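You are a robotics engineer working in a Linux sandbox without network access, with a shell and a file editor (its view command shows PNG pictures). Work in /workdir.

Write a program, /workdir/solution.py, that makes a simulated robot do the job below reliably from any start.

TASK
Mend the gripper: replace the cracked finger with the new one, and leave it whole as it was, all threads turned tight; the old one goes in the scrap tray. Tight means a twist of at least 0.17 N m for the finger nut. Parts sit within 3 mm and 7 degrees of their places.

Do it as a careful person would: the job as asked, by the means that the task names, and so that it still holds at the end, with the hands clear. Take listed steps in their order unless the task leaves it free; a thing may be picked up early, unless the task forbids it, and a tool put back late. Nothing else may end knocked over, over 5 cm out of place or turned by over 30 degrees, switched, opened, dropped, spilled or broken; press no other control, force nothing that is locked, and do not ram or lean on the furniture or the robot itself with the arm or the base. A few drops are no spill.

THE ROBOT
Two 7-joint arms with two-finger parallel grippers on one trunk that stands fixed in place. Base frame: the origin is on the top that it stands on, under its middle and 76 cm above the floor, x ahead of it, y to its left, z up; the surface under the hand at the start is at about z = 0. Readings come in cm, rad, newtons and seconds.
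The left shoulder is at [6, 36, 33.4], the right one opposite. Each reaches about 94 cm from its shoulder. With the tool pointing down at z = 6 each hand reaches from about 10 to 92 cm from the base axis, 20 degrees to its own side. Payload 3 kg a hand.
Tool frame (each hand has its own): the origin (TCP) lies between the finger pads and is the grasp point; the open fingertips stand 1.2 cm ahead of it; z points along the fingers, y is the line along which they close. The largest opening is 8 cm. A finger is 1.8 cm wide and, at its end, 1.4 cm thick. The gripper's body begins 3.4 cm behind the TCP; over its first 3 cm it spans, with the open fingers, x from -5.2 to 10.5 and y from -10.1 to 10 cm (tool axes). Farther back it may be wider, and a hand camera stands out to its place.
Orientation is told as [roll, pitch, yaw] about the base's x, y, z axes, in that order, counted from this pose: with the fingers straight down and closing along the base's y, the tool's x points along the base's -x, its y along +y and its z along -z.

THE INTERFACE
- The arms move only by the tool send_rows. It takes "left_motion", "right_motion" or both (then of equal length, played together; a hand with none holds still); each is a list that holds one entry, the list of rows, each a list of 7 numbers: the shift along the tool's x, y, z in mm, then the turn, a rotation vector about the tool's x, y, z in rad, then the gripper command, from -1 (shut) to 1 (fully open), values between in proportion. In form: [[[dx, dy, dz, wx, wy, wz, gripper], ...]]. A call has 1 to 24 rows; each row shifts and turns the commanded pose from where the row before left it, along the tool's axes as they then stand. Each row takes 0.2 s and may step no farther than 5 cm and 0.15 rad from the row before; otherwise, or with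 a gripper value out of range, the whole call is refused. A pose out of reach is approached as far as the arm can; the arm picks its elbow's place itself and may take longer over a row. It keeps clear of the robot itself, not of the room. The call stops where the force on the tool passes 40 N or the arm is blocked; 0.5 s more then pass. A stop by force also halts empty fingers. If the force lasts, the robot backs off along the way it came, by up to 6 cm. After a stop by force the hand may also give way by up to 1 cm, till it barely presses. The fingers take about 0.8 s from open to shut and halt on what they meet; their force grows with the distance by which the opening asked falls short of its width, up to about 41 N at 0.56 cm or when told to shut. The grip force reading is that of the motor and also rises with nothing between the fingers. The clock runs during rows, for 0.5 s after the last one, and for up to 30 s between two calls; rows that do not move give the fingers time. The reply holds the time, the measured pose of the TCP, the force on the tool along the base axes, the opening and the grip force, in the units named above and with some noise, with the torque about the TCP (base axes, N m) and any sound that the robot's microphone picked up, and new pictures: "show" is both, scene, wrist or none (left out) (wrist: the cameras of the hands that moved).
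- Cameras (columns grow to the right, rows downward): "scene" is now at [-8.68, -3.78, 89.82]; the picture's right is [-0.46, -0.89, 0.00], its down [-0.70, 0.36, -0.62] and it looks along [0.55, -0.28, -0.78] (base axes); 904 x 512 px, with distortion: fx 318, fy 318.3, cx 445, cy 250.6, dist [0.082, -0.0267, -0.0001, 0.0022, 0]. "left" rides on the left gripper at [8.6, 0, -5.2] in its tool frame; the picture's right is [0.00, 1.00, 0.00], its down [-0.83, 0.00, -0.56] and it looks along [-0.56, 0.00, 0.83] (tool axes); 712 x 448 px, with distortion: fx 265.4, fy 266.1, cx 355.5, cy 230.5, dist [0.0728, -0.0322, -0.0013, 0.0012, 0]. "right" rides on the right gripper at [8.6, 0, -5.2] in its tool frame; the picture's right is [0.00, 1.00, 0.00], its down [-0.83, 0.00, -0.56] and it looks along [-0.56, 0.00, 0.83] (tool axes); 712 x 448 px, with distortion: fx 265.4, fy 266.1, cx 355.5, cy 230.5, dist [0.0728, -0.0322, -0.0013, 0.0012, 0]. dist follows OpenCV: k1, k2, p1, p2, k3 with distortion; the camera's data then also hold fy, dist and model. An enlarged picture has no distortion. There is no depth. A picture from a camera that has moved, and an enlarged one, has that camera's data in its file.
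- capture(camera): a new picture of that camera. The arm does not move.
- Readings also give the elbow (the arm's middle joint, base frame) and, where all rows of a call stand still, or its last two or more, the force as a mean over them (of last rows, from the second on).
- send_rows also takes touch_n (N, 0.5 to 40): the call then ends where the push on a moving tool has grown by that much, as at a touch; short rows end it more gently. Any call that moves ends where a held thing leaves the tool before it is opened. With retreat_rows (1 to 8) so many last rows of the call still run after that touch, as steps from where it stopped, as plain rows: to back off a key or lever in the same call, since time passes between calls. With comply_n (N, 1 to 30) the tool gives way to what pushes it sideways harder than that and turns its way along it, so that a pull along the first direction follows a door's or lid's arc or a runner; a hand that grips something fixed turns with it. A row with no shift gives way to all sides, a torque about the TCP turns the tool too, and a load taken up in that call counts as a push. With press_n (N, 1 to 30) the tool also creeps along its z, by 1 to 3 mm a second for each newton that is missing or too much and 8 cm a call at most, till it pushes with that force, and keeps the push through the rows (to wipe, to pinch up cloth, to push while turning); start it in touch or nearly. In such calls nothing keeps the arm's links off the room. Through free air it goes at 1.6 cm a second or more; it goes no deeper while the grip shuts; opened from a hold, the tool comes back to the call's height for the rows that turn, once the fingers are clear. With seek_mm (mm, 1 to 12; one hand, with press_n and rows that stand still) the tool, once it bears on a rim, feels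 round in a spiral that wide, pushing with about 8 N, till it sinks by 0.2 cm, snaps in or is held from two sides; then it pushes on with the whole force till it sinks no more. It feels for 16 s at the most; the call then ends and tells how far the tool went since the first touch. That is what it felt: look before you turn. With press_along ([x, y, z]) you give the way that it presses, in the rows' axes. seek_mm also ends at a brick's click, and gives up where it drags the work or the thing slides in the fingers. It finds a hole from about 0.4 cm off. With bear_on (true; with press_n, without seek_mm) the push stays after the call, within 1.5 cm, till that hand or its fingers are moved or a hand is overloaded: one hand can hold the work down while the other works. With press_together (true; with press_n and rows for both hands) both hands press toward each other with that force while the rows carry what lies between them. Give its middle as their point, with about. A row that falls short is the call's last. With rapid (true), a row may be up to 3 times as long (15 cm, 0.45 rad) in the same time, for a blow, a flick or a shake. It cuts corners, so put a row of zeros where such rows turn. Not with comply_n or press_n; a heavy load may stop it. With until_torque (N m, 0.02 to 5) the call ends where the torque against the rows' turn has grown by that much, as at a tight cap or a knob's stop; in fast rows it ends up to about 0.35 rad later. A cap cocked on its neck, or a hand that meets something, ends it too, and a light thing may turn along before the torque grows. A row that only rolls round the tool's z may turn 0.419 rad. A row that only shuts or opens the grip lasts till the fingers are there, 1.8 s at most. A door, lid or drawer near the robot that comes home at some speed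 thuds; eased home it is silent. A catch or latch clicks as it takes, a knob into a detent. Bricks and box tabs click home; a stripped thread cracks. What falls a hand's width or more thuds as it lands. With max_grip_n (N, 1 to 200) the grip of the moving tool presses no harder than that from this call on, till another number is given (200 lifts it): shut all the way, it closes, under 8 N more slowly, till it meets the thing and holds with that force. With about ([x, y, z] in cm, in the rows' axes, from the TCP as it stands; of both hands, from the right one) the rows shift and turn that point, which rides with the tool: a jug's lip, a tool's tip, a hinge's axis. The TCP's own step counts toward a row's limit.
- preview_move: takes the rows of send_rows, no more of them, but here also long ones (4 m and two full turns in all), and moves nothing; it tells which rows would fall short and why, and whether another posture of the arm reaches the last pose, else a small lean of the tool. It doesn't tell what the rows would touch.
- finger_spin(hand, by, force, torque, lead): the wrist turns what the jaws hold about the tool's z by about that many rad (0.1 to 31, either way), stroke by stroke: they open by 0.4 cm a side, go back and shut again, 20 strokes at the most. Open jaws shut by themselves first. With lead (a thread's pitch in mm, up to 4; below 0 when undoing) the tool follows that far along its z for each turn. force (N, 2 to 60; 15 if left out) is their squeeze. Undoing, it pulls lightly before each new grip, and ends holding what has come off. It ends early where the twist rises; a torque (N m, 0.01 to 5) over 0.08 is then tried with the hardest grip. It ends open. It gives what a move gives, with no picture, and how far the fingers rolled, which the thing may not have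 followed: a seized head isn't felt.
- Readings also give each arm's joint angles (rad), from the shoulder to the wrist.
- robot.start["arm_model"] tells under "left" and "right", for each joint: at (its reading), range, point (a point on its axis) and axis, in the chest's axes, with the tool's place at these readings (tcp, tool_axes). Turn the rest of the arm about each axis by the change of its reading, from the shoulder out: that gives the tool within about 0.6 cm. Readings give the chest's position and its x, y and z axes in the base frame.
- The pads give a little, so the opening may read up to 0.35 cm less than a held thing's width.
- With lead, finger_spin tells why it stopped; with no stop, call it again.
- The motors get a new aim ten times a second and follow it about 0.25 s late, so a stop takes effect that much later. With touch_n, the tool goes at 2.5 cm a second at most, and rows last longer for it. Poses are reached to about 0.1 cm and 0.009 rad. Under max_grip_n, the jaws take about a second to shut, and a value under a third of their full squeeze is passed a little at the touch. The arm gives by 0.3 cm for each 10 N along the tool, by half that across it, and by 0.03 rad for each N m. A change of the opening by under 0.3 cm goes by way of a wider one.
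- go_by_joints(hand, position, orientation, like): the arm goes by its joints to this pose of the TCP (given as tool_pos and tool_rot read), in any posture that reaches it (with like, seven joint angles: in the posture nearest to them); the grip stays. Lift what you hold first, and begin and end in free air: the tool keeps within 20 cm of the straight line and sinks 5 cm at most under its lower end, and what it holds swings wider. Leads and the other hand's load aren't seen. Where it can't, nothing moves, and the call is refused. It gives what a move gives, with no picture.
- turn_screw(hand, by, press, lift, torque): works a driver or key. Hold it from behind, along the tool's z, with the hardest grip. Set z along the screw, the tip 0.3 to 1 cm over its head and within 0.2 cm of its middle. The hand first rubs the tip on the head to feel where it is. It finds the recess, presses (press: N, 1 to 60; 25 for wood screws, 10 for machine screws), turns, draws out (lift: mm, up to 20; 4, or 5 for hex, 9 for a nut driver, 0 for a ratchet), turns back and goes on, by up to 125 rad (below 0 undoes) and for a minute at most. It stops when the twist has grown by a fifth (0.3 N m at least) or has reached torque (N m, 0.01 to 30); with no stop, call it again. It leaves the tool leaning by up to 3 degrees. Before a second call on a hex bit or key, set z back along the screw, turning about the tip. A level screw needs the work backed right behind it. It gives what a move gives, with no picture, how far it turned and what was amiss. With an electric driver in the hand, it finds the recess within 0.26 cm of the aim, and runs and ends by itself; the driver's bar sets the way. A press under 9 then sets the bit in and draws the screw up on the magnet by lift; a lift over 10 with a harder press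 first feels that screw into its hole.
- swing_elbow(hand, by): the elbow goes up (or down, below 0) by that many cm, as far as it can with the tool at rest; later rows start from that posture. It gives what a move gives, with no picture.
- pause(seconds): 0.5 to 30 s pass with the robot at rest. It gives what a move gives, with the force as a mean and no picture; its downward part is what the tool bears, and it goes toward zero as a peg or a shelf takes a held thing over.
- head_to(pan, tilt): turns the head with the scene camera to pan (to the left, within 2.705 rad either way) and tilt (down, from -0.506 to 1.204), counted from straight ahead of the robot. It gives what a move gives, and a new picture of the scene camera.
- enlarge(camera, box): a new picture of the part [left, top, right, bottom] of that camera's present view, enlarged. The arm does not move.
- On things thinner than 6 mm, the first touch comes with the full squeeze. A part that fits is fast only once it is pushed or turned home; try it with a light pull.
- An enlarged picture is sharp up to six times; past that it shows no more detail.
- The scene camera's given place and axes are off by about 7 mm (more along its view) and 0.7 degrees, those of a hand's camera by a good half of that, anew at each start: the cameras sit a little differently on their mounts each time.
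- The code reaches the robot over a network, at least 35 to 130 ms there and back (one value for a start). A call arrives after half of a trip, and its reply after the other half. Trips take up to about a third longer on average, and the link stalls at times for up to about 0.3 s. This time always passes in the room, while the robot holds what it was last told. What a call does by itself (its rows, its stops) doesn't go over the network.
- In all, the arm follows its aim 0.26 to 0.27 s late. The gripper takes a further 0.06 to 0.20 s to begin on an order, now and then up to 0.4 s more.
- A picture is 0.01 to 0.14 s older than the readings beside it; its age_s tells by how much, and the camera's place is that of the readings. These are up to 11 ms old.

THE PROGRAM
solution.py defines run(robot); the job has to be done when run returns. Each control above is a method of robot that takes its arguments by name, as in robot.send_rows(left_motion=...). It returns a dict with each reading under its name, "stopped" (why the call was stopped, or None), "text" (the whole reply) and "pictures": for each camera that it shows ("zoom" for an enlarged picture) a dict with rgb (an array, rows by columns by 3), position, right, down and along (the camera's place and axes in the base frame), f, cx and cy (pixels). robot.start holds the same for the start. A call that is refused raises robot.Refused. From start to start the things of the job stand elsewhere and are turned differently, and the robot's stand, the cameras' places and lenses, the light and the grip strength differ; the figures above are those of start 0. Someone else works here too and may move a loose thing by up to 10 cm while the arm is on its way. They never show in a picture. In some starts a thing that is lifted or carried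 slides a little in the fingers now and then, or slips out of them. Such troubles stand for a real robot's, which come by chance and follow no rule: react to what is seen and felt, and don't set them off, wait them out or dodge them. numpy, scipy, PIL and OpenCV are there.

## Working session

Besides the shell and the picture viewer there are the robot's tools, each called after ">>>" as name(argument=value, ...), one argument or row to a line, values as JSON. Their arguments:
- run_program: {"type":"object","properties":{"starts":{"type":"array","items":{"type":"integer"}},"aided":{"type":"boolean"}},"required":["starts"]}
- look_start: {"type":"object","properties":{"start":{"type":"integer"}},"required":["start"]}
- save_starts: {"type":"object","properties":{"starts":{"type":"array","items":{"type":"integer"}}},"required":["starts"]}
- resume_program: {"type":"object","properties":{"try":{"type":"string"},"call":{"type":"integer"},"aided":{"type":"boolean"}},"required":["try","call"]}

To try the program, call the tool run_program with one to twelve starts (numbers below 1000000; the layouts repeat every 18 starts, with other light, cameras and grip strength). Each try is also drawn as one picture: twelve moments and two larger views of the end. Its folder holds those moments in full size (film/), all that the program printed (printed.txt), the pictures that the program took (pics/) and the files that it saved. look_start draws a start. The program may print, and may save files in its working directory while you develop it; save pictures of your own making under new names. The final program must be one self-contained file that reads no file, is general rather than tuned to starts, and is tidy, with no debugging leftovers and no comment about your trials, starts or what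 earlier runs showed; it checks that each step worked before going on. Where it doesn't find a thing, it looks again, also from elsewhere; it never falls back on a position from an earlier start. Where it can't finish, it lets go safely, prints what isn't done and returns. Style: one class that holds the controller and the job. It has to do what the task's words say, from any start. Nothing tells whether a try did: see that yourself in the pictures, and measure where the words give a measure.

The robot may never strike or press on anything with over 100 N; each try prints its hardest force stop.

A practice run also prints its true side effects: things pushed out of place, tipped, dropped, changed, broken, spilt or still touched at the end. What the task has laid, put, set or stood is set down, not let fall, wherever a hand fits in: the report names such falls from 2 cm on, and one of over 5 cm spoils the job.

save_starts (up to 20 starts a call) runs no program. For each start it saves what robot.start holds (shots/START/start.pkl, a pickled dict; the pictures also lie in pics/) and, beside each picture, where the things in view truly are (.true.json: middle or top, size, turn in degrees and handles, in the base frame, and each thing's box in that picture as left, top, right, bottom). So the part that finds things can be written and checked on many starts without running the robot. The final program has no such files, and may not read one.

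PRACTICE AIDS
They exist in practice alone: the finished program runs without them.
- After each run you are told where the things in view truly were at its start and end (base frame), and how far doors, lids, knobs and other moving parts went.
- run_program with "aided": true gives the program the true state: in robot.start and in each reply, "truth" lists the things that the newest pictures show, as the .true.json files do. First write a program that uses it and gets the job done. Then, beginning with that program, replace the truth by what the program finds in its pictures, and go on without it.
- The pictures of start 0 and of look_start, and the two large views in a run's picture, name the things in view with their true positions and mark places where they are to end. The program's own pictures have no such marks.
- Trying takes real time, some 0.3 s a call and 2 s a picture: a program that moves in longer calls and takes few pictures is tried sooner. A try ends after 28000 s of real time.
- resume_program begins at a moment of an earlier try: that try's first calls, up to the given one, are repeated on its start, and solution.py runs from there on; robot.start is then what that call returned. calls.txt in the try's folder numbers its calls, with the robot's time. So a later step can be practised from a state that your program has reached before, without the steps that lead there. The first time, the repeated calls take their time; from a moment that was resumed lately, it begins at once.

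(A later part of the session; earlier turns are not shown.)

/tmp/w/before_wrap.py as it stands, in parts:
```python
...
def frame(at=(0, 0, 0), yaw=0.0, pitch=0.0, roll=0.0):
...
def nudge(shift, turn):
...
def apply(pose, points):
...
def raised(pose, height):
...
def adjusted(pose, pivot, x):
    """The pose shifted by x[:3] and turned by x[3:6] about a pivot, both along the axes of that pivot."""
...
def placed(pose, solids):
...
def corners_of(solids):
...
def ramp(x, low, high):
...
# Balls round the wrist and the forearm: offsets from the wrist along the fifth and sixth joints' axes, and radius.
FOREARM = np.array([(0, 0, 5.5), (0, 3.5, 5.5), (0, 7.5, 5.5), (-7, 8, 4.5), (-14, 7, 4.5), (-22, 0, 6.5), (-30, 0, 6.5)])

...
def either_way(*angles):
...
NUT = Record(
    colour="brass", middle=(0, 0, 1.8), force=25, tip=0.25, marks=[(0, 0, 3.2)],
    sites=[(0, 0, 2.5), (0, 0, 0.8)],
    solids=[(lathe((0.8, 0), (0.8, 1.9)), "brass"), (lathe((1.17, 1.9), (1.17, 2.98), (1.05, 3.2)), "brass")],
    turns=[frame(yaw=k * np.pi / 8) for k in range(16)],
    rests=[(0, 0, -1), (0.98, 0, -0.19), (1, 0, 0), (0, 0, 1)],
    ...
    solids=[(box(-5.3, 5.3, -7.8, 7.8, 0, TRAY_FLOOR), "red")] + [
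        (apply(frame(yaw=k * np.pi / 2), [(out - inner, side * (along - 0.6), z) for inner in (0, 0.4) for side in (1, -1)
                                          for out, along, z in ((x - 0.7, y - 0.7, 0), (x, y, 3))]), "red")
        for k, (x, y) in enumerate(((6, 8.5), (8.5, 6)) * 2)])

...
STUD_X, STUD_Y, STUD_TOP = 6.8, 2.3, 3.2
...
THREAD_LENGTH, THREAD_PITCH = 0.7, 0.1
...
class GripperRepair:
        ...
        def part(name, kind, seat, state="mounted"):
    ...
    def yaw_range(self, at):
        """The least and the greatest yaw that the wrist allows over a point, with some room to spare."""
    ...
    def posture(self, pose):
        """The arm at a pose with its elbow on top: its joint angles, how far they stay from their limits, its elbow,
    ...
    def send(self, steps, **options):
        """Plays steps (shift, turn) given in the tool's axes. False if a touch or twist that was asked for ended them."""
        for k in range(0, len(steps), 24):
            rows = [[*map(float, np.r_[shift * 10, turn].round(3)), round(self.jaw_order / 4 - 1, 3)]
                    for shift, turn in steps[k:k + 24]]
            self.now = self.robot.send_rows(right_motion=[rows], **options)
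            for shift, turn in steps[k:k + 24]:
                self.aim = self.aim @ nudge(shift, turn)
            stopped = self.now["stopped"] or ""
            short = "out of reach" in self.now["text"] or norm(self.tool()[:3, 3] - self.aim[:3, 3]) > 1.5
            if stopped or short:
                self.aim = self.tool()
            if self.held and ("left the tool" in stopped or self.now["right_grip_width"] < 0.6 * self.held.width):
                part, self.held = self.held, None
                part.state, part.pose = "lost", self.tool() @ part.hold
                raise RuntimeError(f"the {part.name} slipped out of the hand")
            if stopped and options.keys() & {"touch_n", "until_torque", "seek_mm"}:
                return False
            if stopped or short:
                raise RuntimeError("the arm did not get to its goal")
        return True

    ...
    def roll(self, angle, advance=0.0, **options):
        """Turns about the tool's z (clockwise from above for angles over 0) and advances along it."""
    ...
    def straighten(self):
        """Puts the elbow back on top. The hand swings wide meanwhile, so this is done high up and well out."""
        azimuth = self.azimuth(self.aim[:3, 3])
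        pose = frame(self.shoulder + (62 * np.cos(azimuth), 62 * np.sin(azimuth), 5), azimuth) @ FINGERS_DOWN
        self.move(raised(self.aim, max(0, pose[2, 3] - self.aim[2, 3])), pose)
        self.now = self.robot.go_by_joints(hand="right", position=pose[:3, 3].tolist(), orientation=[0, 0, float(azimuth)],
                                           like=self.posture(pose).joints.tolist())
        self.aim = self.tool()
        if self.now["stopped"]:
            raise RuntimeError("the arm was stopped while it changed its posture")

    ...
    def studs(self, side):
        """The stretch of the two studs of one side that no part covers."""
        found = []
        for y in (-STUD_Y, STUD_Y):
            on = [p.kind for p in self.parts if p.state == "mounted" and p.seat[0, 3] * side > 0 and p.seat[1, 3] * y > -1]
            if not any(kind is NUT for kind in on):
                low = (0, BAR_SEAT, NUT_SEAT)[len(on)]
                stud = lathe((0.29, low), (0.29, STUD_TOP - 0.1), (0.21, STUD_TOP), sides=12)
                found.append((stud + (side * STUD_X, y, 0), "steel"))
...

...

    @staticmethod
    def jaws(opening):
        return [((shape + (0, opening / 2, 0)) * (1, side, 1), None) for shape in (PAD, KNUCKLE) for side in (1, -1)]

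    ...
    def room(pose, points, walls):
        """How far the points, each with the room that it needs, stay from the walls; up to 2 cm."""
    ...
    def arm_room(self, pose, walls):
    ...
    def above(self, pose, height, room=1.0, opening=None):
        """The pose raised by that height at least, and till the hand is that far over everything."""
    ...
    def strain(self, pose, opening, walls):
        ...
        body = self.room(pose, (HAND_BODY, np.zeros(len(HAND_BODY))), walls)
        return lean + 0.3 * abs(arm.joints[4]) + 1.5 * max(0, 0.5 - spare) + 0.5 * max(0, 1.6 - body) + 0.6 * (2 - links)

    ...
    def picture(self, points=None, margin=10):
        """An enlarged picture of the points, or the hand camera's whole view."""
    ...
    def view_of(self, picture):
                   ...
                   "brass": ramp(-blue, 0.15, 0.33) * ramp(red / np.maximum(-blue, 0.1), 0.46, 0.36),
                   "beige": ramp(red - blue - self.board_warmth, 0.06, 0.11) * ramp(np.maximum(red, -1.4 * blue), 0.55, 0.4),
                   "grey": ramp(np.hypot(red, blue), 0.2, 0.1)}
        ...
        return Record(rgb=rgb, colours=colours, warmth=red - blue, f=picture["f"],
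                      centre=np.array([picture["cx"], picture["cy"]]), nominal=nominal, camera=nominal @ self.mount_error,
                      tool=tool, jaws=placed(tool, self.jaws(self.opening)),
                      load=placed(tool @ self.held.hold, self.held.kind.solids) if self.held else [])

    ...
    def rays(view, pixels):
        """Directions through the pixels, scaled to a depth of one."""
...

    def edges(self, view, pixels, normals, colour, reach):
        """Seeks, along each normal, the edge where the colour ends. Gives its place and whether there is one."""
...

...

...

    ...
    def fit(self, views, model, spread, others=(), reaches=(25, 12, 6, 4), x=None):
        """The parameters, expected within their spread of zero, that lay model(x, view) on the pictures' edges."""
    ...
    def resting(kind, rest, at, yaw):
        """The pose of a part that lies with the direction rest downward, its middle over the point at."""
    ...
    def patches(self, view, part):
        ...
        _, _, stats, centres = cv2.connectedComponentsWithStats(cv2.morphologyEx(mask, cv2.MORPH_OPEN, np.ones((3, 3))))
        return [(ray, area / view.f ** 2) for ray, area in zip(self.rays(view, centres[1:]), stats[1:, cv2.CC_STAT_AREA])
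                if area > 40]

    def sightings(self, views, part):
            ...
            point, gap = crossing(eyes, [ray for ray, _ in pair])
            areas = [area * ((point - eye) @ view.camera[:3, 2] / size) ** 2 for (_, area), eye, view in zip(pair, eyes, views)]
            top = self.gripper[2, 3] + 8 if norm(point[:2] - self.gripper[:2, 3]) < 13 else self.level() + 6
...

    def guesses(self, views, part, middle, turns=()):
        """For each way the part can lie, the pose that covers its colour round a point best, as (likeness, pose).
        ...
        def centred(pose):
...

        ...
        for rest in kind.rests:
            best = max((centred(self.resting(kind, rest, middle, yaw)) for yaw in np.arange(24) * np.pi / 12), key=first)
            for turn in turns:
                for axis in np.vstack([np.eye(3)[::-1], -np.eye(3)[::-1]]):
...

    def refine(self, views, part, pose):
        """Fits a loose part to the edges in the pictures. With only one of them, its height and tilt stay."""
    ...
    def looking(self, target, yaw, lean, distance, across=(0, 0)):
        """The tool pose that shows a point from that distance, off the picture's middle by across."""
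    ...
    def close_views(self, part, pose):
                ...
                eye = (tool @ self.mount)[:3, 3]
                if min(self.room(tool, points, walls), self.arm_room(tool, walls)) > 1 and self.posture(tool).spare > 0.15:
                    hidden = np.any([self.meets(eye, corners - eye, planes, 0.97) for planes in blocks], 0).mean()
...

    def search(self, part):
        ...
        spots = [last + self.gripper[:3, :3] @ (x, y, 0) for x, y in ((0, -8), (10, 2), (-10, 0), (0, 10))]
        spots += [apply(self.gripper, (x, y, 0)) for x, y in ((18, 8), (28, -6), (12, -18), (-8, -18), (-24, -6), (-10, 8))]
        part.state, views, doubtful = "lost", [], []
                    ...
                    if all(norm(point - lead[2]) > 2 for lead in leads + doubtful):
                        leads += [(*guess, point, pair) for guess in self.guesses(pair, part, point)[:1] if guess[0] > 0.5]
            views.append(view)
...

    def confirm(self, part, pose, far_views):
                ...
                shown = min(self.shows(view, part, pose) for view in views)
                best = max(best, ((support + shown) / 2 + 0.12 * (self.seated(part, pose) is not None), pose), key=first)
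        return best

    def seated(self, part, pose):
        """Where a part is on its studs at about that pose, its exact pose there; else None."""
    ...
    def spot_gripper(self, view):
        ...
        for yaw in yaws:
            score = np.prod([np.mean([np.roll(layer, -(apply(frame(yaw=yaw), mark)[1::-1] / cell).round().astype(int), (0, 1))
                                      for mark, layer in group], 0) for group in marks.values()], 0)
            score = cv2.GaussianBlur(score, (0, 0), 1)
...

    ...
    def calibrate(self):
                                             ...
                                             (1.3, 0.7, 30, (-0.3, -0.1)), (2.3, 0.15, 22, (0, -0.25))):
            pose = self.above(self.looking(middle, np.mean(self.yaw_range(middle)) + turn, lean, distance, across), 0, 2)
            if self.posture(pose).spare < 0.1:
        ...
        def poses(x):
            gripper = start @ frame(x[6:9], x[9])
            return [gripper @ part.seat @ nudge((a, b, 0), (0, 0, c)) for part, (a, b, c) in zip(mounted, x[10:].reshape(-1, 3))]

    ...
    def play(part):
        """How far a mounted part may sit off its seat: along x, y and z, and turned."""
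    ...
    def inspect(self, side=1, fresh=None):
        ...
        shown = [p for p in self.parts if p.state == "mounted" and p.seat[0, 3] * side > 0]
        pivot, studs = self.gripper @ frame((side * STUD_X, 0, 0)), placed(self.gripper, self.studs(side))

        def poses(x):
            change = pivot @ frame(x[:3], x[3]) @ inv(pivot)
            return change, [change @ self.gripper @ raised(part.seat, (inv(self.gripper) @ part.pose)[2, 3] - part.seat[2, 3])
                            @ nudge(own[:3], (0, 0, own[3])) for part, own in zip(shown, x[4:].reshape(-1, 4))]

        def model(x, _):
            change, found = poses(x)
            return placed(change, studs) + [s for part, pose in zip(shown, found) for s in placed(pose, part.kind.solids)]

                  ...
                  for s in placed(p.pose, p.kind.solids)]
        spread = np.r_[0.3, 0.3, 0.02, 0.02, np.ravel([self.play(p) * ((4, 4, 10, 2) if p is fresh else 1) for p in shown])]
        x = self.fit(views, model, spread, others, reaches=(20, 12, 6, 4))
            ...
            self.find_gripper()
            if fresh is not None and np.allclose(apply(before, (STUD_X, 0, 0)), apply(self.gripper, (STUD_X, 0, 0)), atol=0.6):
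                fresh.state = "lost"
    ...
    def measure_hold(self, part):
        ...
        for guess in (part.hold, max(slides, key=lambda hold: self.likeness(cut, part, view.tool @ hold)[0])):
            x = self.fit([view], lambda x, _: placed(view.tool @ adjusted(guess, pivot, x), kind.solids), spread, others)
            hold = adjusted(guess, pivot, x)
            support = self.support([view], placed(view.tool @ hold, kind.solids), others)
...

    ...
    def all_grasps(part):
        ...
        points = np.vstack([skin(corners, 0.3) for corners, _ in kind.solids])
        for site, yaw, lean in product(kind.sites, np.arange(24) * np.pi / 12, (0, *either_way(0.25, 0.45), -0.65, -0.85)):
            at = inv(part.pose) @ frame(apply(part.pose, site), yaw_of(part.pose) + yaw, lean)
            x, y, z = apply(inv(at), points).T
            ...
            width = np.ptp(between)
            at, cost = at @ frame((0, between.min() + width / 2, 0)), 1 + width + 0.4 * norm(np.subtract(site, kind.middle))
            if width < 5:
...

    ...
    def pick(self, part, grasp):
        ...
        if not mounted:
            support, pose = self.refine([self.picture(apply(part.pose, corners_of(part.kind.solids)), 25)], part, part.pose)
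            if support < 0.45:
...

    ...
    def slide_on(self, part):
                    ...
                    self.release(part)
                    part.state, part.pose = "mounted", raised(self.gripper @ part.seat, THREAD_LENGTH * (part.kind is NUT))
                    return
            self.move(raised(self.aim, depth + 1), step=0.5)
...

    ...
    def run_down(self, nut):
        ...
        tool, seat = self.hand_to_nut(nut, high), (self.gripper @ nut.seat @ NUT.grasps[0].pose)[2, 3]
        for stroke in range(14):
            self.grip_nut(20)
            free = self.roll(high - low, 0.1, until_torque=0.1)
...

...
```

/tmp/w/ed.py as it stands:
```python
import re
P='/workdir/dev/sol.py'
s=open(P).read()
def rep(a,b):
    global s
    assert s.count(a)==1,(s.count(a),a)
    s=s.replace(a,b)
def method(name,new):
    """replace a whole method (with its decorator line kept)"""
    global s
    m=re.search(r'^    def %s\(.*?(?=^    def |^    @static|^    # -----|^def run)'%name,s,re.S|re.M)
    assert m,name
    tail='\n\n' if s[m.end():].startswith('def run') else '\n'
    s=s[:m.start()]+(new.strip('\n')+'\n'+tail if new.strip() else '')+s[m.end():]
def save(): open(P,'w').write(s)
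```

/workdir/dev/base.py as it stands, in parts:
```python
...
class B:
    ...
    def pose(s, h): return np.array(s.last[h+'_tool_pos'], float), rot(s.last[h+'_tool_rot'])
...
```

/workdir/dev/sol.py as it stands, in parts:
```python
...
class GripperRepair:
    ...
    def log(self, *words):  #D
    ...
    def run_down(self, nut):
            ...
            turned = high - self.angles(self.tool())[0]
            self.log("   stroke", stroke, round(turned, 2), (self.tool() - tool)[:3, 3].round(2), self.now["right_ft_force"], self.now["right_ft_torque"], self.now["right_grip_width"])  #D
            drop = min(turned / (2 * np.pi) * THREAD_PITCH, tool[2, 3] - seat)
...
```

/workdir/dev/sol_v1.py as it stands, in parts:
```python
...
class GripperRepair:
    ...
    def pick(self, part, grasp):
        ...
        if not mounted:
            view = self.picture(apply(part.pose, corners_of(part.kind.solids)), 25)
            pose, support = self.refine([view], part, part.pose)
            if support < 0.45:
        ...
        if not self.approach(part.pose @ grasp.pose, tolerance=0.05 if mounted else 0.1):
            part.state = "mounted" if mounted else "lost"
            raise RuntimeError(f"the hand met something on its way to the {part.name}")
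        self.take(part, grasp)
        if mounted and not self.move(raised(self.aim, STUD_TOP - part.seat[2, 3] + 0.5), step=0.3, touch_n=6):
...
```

```bash
cd /tmp/w && python3 - <<'E'
exec(open('/tmp/w/ed.py').read())
def brk(a,b,ind):
    """break a line between a and b"""
    rep(a+' '+b, a+'\n'+' '*ind+b)
brk("(-7, 8, 4.5), (-14, 7, 4.5),","(-22, 0, 6.5), (-30, 0, 6.5)])",20)
rep("""[(out - inner, side * (along - 0.6), z) for inner in (0, 0.4) for side in (1, -1)
""","""[(out - inner, side * (along - 0.6), z)
                                          for inner in (0, 0.4) for side in (1, -1)
""")
rep("Plays steps (shift, turn) given in the tool's axes. False if a touch or twist that was asked for ended them.","Plays steps (shift, turn) in the tool's axes. False if a touch or twist that was asked for ended them.")
rep("""position=pose[:3, 3].tolist(), orientation=[0, 0, float(azimuth)],
                                           like=""","""position=pose[:3, 3].tolist(),
                                           orientation=[0, 0, float(azimuth)], like=""")
brk("on = [p.kind for p in self.parts","if p.state == \"mounted\" and p.seat[0, 3] * side > 0 and p.seat[1, 3] * y > -1]",18)
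rep("return lean + 0.3 * abs(arm.joints[4]) + 1.5 * max(0, 0.5 - spare) + 0.5 * max(0, 1.6 - body) + 0.6 * (2 - links)",
    "return (lean + 0.3 * abs(arm.joints[4]) + 1.5 * max(0, 0.5 - spare)\n                + 0.5 * max(0, 1.6 - body) + 0.6 * (2 - links))")
rep("\"beige\": ramp(red - blue - self.board_warmth, 0.06, 0.11) * ramp(np.maximum(red, -1.4 * blue), 0.55, 0.4),",
    "\"beige\": (ramp(red - blue - self.board_warmth, 0.06, 0.11)\n                             * ramp(np.maximum(red, -1.4 * blue), 0.55, 0.4)),")
rep("""nominal=nominal, camera=nominal @ self.mount_error,
                      tool=tool,""","""nominal=nominal,
                      camera=nominal @ self.mount_error, tool=tool,""")
rep("""return [(ray, area / view.f ** 2) for ray, area in zip(self.rays(view, centres[1:]), stats[1:, cv2.CC_STAT_AREA])
                if area > 40]""","""return [(ray, area / view.f ** 2)
                for ray, area in zip(self.rays(view, centres[1:]), stats[1:, cv2.CC_STAT_AREA]) if area > 40]""")
brk("@ view.camera[:3, 2] / size) ** 2","for (_, area), eye, view in zip(pair, eyes, views)]",21)
rep("best = max((centred(self.resting(kind, rest, middle, yaw)) for yaw in np.arange(24) * np.pi / 12), key=first)",
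    "best = max((centred(self.resting(kind, rest, middle, yaw)) for yaw in np.arange(24) * np.pi / 12),\n                       key=first)")
rep("if min(self.room(tool, points, walls), self.arm_room(tool, walls)) > 1 and self.posture(tool).spare > 0.15:",
    "if (min(self.room(tool, points, walls), self.arm_room(tool, walls)) > 1\n                        and self.posture(tool).spare > 0.15):")
brk("spots += [apply(self.gripper, (x, y, 0))","for x, y in ((18, 8), (28, -6)",18)
brk("leads += [(*guess, point, pair)","for guess in self.guesses(pair, part, point)[:1]",34)
rep("best = max(best, ((support + shown) / 2 + 0.12 * (self.seated(part, pose) is not None), pose), key=first)",
    "certainty = (support + shown) / 2 + 0.12 * (self.seated(part, pose) is not None)\n                best = max(best, (certainty, pose), key=first)")
rep("""            score = np.prod([np.mean([np.roll(layer, -(apply(frame(yaw=yaw), mark)[1::-1] / cell).round().astype(int), (0, 1))
""","""            turn = frame(yaw=yaw)
            score = np.prod([np.mean([np.roll(layer, -(apply(turn, mark)[1::-1] / cell).round().astype(int), (0, 1))
""")
rep("pose = self.above(self.looking(middle, np.mean(self.yaw_range(middle)) + turn, lean, distance, across), 0, 2)",
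    "yaw = np.mean(self.yaw_range(middle)) + turn\n            pose = self.above(self.looking(middle, yaw, lean, distance, across), 0, 2)")
brk("return [gripper @ part.seat @ nudge((a, b, 0), (0, 0, c))","for part, (a, b, c) in zip(mounted",20)
rep("""            change = pivot @ frame(x[:3], x[3]) @ inv(pivot)
            return change, [change @ self.gripper @ raised(part.seat, (inv(self.gripper) @ part.pose)[2, 3] - part.seat[2, 3])
                            @ nudge(own[:3], (0, 0, own[3])) for part, own in zip(shown, x[4:].reshape(-1, 4))]
""","""            change = pivot @ frame(x[:3], x[3]) @ inv(pivot)
            return change, [change @ self.gripper @ seat @ nudge(own[:3], (0, 0, own[3]))
                            for seat, own in zip(seats, x[4:].reshape(-1, 4))]
""")
rep("""        pivot, studs = self.gripper @ frame((side * STUD_X, 0, 0)), placed(self.gripper, self.studs(side))
""","""        seats = [raised(p.seat, (inv(self.gripper) @ p.pose)[2, 3] - p.seat[2, 3]) for p in shown]
        pivot, studs = self.gripper @ frame((side * STUD_X, 0, 0)), placed(self.gripper, self.studs(side))
""")
rep("return placed(change, studs) + [s for part, pose in zip(shown, found) for s in placed(pose, part.kind.solids)]",
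    "return placed(change, studs) + [s for p, pose in zip(shown, found) for s in placed(pose, p.kind.solids)]")
brk("spread = np.r_[0.3, 0.3, 0.02, 0.02,","np.ravel([self.play(p) * ((4, 4, 10, 2)",23)
rep("if fresh is not None and np.allclose(apply(before, (STUD_X, 0, 0)), apply(self.gripper, (STUD_X, 0, 0)), atol=0.6):",
    "if fresh is not None and abs(apply(self.gripper - before, (STUD_X, 0, 0))).max() < 0.6:")
rep("x = self.fit([view], lambda x, _: placed(view.tool @ adjusted(guess, pivot, x), kind.solids), spread, others)",
    "x = self.fit([view], lambda x, _: placed(view.tool @ adjusted(guess, pivot, x), kind.solids),\n                         spread, others)")
rep("""        for site, yaw, lean in product(kind.sites, np.arange(24) * np.pi / 12, (0, *either_way(0.25, 0.45), -0.65, -0.85)):
""","""        leans = 0, *either_way(0.25, 0.45), -0.65, -0.85
        for site, yaw, lean in product(kind.sites, np.arange(24) * np.pi / 12, leans):
""")
rep("at, cost = at @ frame((0, between.min() + width / 2, 0)), 1 + width + 0.4 * norm(np.subtract(site, kind.middle))",
    "at = at @ frame((0, between.min() + width / 2, 0))\n            cost = 1 + width + 0.4 * norm(np.subtract(site, kind.middle))")
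rep("support, pose = self.refine([self.picture(apply(part.pose, corners_of(part.kind.solids)), 25)], part, part.pose)",
    "view = self.picture(apply(part.pose, corners_of(part.kind.solids)), 25)\n            support, pose = self.refine([view], part, part.pose)")
rep("""part.state, part.pose = "mounted", raised(self.gripper @ part.seat, THREAD_LENGTH * (part.kind is NUT))
                    return""","""part.state = "mounted"
                    part.pose = raised(self.gripper @ part.seat, THREAD_LENGTH * (part.kind is NUT))
                    return""")
rep("    def edges(self, view, pixels, normals, colour, reach):","    @staticmethod\n    def edges(view, pixels, normals, colour, reach):")
rep("""        for stroke in range(14):
""","""        for _ in range(14):
""")
rep("""self.log("   stroke", stroke, round(turned, 2)""","""self.log("   stroke", _, round(turned, 2)""")
save()
E
cd /workdir && python3 dev/build.py final && awk 'length>120{print FNR": "$0}' solution.py; diff /tmp/w/before_wrap.py solution.py | head -220; grep -n -B1 -A1 "^    # -----" solution.py | head -50; tail -12 solution.py
```

```text
1508 lines
123c123,124
< FOREARM = np.array([(0, 0, 5.5), (0, 3.5, 5.5), (0, 7.5, 5.5), (-7, 8, 4.5), (-14, 7, 4.5), (-22, 0, 6.5), (-30, 0, 6.5)])
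---
> FOREARM = np.array([(0, 0, 5.5), (0, 3.5, 5.5), (0, 7.5, 5.5), (-7, 8, 4.5), (-14, 7, 4.5),
>                     (-22, 0, 6.5), (-30, 0, 6.5)])
182c183,184
<         (apply(frame(yaw=k * np.pi / 2), [(out - inner, side * (along - 0.6), z) for inner in (0, 0.4) for side in (1, -1)
---
>         (apply(frame(yaw=k * np.pi / 2), [(out - inner, side * (along - 0.6), z)
>                                           for inner in (0, 0.4) for side in (1, -1)
283c285
<         """Plays steps (shift, turn) given in the tool's axes. False if a touch or twist that was asked for ended them."""
---
>         """Plays steps (shift, turn) in the tool's axes. False if a touch or twist that was asked for ended them."""
338,339c340,341
<         self.now = self.robot.go_by_joints(hand="right", position=pose[:3, 3].tolist(), orientation=[0, 0, float(azimuth)],
<                                            like=self.posture(pose).joints.tolist())
---
>         self.now = self.robot.go_by_joints(hand="right", position=pose[:3, 3].tolist(),
>                                            orientation=[0, 0, float(azimuth)], like=self.posture(pose).joints.tolist())
408c410,411
<             on = [p.kind for p in self.parts if p.state == "mounted" and p.seat[0, 3] * side > 0 and p.seat[1, 3] * y > -1]
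---
>             on = [p.kind for p in self.parts
>                   if p.state == "mounted" and p.seat[0, 3] * side > 0 and p.seat[1, 3] * y > -1]
475c478,479
<         return lean + 0.3 * abs(arm.joints[4]) + 1.5 * max(0, 0.5 - spare) + 0.5 * max(0, 1.6 - body) + 0.6 * (2 - links)
---
>         return (lean + 0.3 * abs(arm.joints[4]) + 1.5 * max(0, 0.5 - spare)
>                 + 0.5 * max(0, 1.6 - body) + 0.6 * (2 - links))
513c517,518
<                    "beige": ramp(red - blue - self.board_warmth, 0.06, 0.11) * ramp(np.maximum(red, -1.4 * blue), 0.55, 0.4),
---
>                    "beige": (ramp(red - blue - self.board_warmth, 0.06, 0.11)
>                              * ramp(np.maximum(red, -1.4 * blue), 0.55, 0.4)),
518,519c523,524
<                       centre=np.array([picture["cx"], picture["cy"]]), nominal=nominal, camera=nominal @ self.mount_error,
<                       tool=tool, jaws=placed(tool, self.jaws(self.opening)),
---
>                       centre=np.array([picture["cx"], picture["cy"]]), nominal=nominal,
>                       camera=nominal @ self.mount_error, tool=tool, jaws=placed(tool, self.jaws(self.opening)),
544c549,550
<     def edges(self, view, pixels, normals, colour, reach):
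---
>     @staticmethod
>     def edges(view, pixels, normals, colour, reach):
684,685c690,691
<         return [(ray, area / view.f ** 2) for ray, area in zip(self.rays(view, centres[1:]), stats[1:, cv2.CC_STAT_AREA])
<                 if area > 40]
---
>         return [(ray, area / view.f ** 2)
>                 for ray, area in zip(self.rays(view, centres[1:]), stats[1:, cv2.CC_STAT_AREA]) if area > 40]
692c698,699
<             areas = [area * ((point - eye) @ view.camera[:3, 2] / size) ** 2 for (_, area), eye, view in zip(pair, eyes, views)]
---
>             areas = [area * ((point - eye) @ view.camera[:3, 2] / size) ** 2
>                      for (_, area), eye, view in zip(pair, eyes, views)]
721c728,729
<             best = max((centred(self.resting(kind, rest, middle, yaw)) for yaw in np.arange(24) * np.pi / 12), key=first)
---
>             best = max((centred(self.resting(kind, rest, middle, yaw)) for yaw in np.arange(24) * np.pi / 12),
>                        key=first)
766c774,775
<                 if min(self.room(tool, points, walls), self.arm_room(tool, walls)) > 1 and self.posture(tool).spare > 0.15:
---
>                 if (min(self.room(tool, points, walls), self.arm_room(tool, walls)) > 1
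>                         and self.posture(tool).spare > 0.15):
782c791,792
<         spots += [apply(self.gripper, (x, y, 0)) for x, y in ((18, 8), (28, -6), (12, -18), (-8, -18), (-24, -6), (-10, 8))]
---
>         spots += [apply(self.gripper, (x, y, 0))
>                   for x, y in ((18, 8), (28, -6), (12, -18), (-8, -18), (-24, -6), (-10, 8))]
791c801,802
<                         leads += [(*guess, point, pair) for guess in self.guesses(pair, part, point)[:1] if guess[0] > 0.5]
---
>                         leads += [(*guess, point, pair)
>                                   for guess in self.guesses(pair, part, point)[:1] if guess[0] > 0.5]
813c824,825
<                 best = max(best, ((support + shown) / 2 + 0.12 * (self.seated(part, pose) is not None), pose), key=first)
---
>                 certainty = (support + shown) / 2 + 0.12 * (self.seated(part, pose) is not None)
>                 best = max(best, (certainty, pose), key=first)
873c885,886
<             score = np.prod([np.mean([np.roll(layer, -(apply(frame(yaw=yaw), mark)[1::-1] / cell).round().astype(int), (0, 1))
---
>             turn = frame(yaw=yaw)
>             score = np.prod([np.mean([np.roll(layer, -(apply(turn, mark)[1::-1] / cell).round().astype(int), (0, 1))
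933c946,947
<             pose = self.above(self.looking(middle, np.mean(self.yaw_range(middle)) + turn, lean, distance, across), 0, 2)
---
>             yaw = np.mean(self.yaw_range(middle)) + turn
>             pose = self.above(self.looking(middle, yaw, lean, distance, across), 0, 2)
946c960,961
<             return [gripper @ part.seat @ nudge((a, b, 0), (0, 0, c)) for part, (a, b, c) in zip(mounted, x[10:].reshape(-1, 3))]
---
>             return [gripper @ part.seat @ nudge((a, b, 0), (0, 0, c))
>                     for part, (a, b, c) in zip(mounted, x[10:].reshape(-1, 3))]
982a998
>         seats = [raised(p.seat, (inv(self.gripper) @ p.pose)[2, 3] - p.seat[2, 3]) for p in shown]
987,988c1003,1004
<             return change, [change @ self.gripper @ raised(part.seat, (inv(self.gripper) @ part.pose)[2, 3] - part.seat[2, 3])
<                             @ nudge(own[:3], (0, 0, own[3])) for part, own in zip(shown, x[4:].reshape(-1, 4))]
---
>             return change, [change @ self.gripper @ seat @ nudge(own[:3], (0, 0, own[3]))
>                             for seat, own in zip(seats, x[4:].reshape(-1, 4))]
992c1008
<             return placed(change, studs) + [s for part, pose in zip(shown, found) for s in placed(pose, part.kind.solids)]
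---
>             return placed(change, studs) + [s for p, pose in zip(shown, found) for s in placed(pose, p.kind.solids)]
996c1012,1013
<         spread = np.r_[0.3, 0.3, 0.02, 0.02, np.ravel([self.play(p) * ((4, 4, 10, 2) if p is fresh else 1) for p in shown])]
---
>         spread = np.r_[0.3, 0.3, 0.02, 0.02,
>                        np.ravel([self.play(p) * ((4, 4, 10, 2) if p is fresh else 1) for p in shown])]
1002c1019
<             if fresh is not None and np.allclose(apply(before, (STUD_X, 0, 0)), apply(self.gripper, (STUD_X, 0, 0)), atol=0.6):
---
>             if fresh is not None and abs(apply(self.gripper - before, (STUD_X, 0, 0))).max() < 0.6:
1035c1052,1053
<             x = self.fit([view], lambda x, _: placed(view.tool @ adjusted(guess, pivot, x), kind.solids), spread, others)
---
>             x = self.fit([view], lambda x, _: placed(view.tool @ adjusted(guess, pivot, x), kind.solids),
>                          spread, others)
1116c1134,1135
<         for site, yaw, lean in product(kind.sites, np.arange(24) * np.pi / 12, (0, *either_way(0.25, 0.45), -0.65, -0.85)):
---
>         leans = 0, *either_way(0.25, 0.45), -0.65, -0.85
>         for site, yaw, lean in product(kind.sites, np.arange(24) * np.pi / 12, leans):
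1121c1140,1141
<             at, cost = at @ frame((0, between.min() + width / 2, 0)), 1 + width + 0.4 * norm(np.subtract(site, kind.middle))
---
>             at = at @ frame((0, between.min() + width / 2, 0))
>             cost = 1 + width + 0.4 * norm(np.subtract(site, kind.middle))
1198c1218,1219
<             support, pose = self.refine([self.picture(apply(part.pose, corners_of(part.kind.solids)), 25)], part, part.pose)
---
>             view = self.picture(apply(part.pose, corners_of(part.kind.solids)), 25)
>             support, pose = self.refine([view], part, part.pose)
1286c1307,1308
<                     part.state, part.pose = "mounted", raised(self.gripper @ part.seat, THREAD_LENGTH * (part.kind is NUT))
---
>                     part.state = "mounted"
>                     part.pose = raised(self.gripper @ part.seat, THREAD_LENGTH * (part.kind is NUT))
1339c1361
<         for stroke in range(14):
---
>         for _ in range(14):
232-
233:    # ------------------------------------------------------------ moving
234-
--
399-
400:    # ------------------------------------------------------------ keeping clear
401-
--
480-
481:    # ------------------------------------------------------------ pictures
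482-
--
671-
672:    # ------------------------------------------------------------ finding things
673-
--
1062-
1063:    # ------------------------------------------------------------ picking and placing
1064-
--
1313-
1314:    # ------------------------------------------------------------ the nuts
1315-
--
1396-
1397:    # ------------------------------------------------------------ the job
1398-
            try:
                self.back_off()
                if self.held:
                    self.set_down(self.held, self.free_spots(self.held))
                self.move(self.above(self.aim, 0, room=12))
                return
            except self.troubles as trouble:
                print(f"While taking the hand clear: {trouble}.")


def run(robot):
    GripperRepair(robot).run()
```

```bash
cd /workdir && cp dev/sol.py dev/sol_028.py && cp solution.py dev/final_028.py
```

```text
(no output)
```

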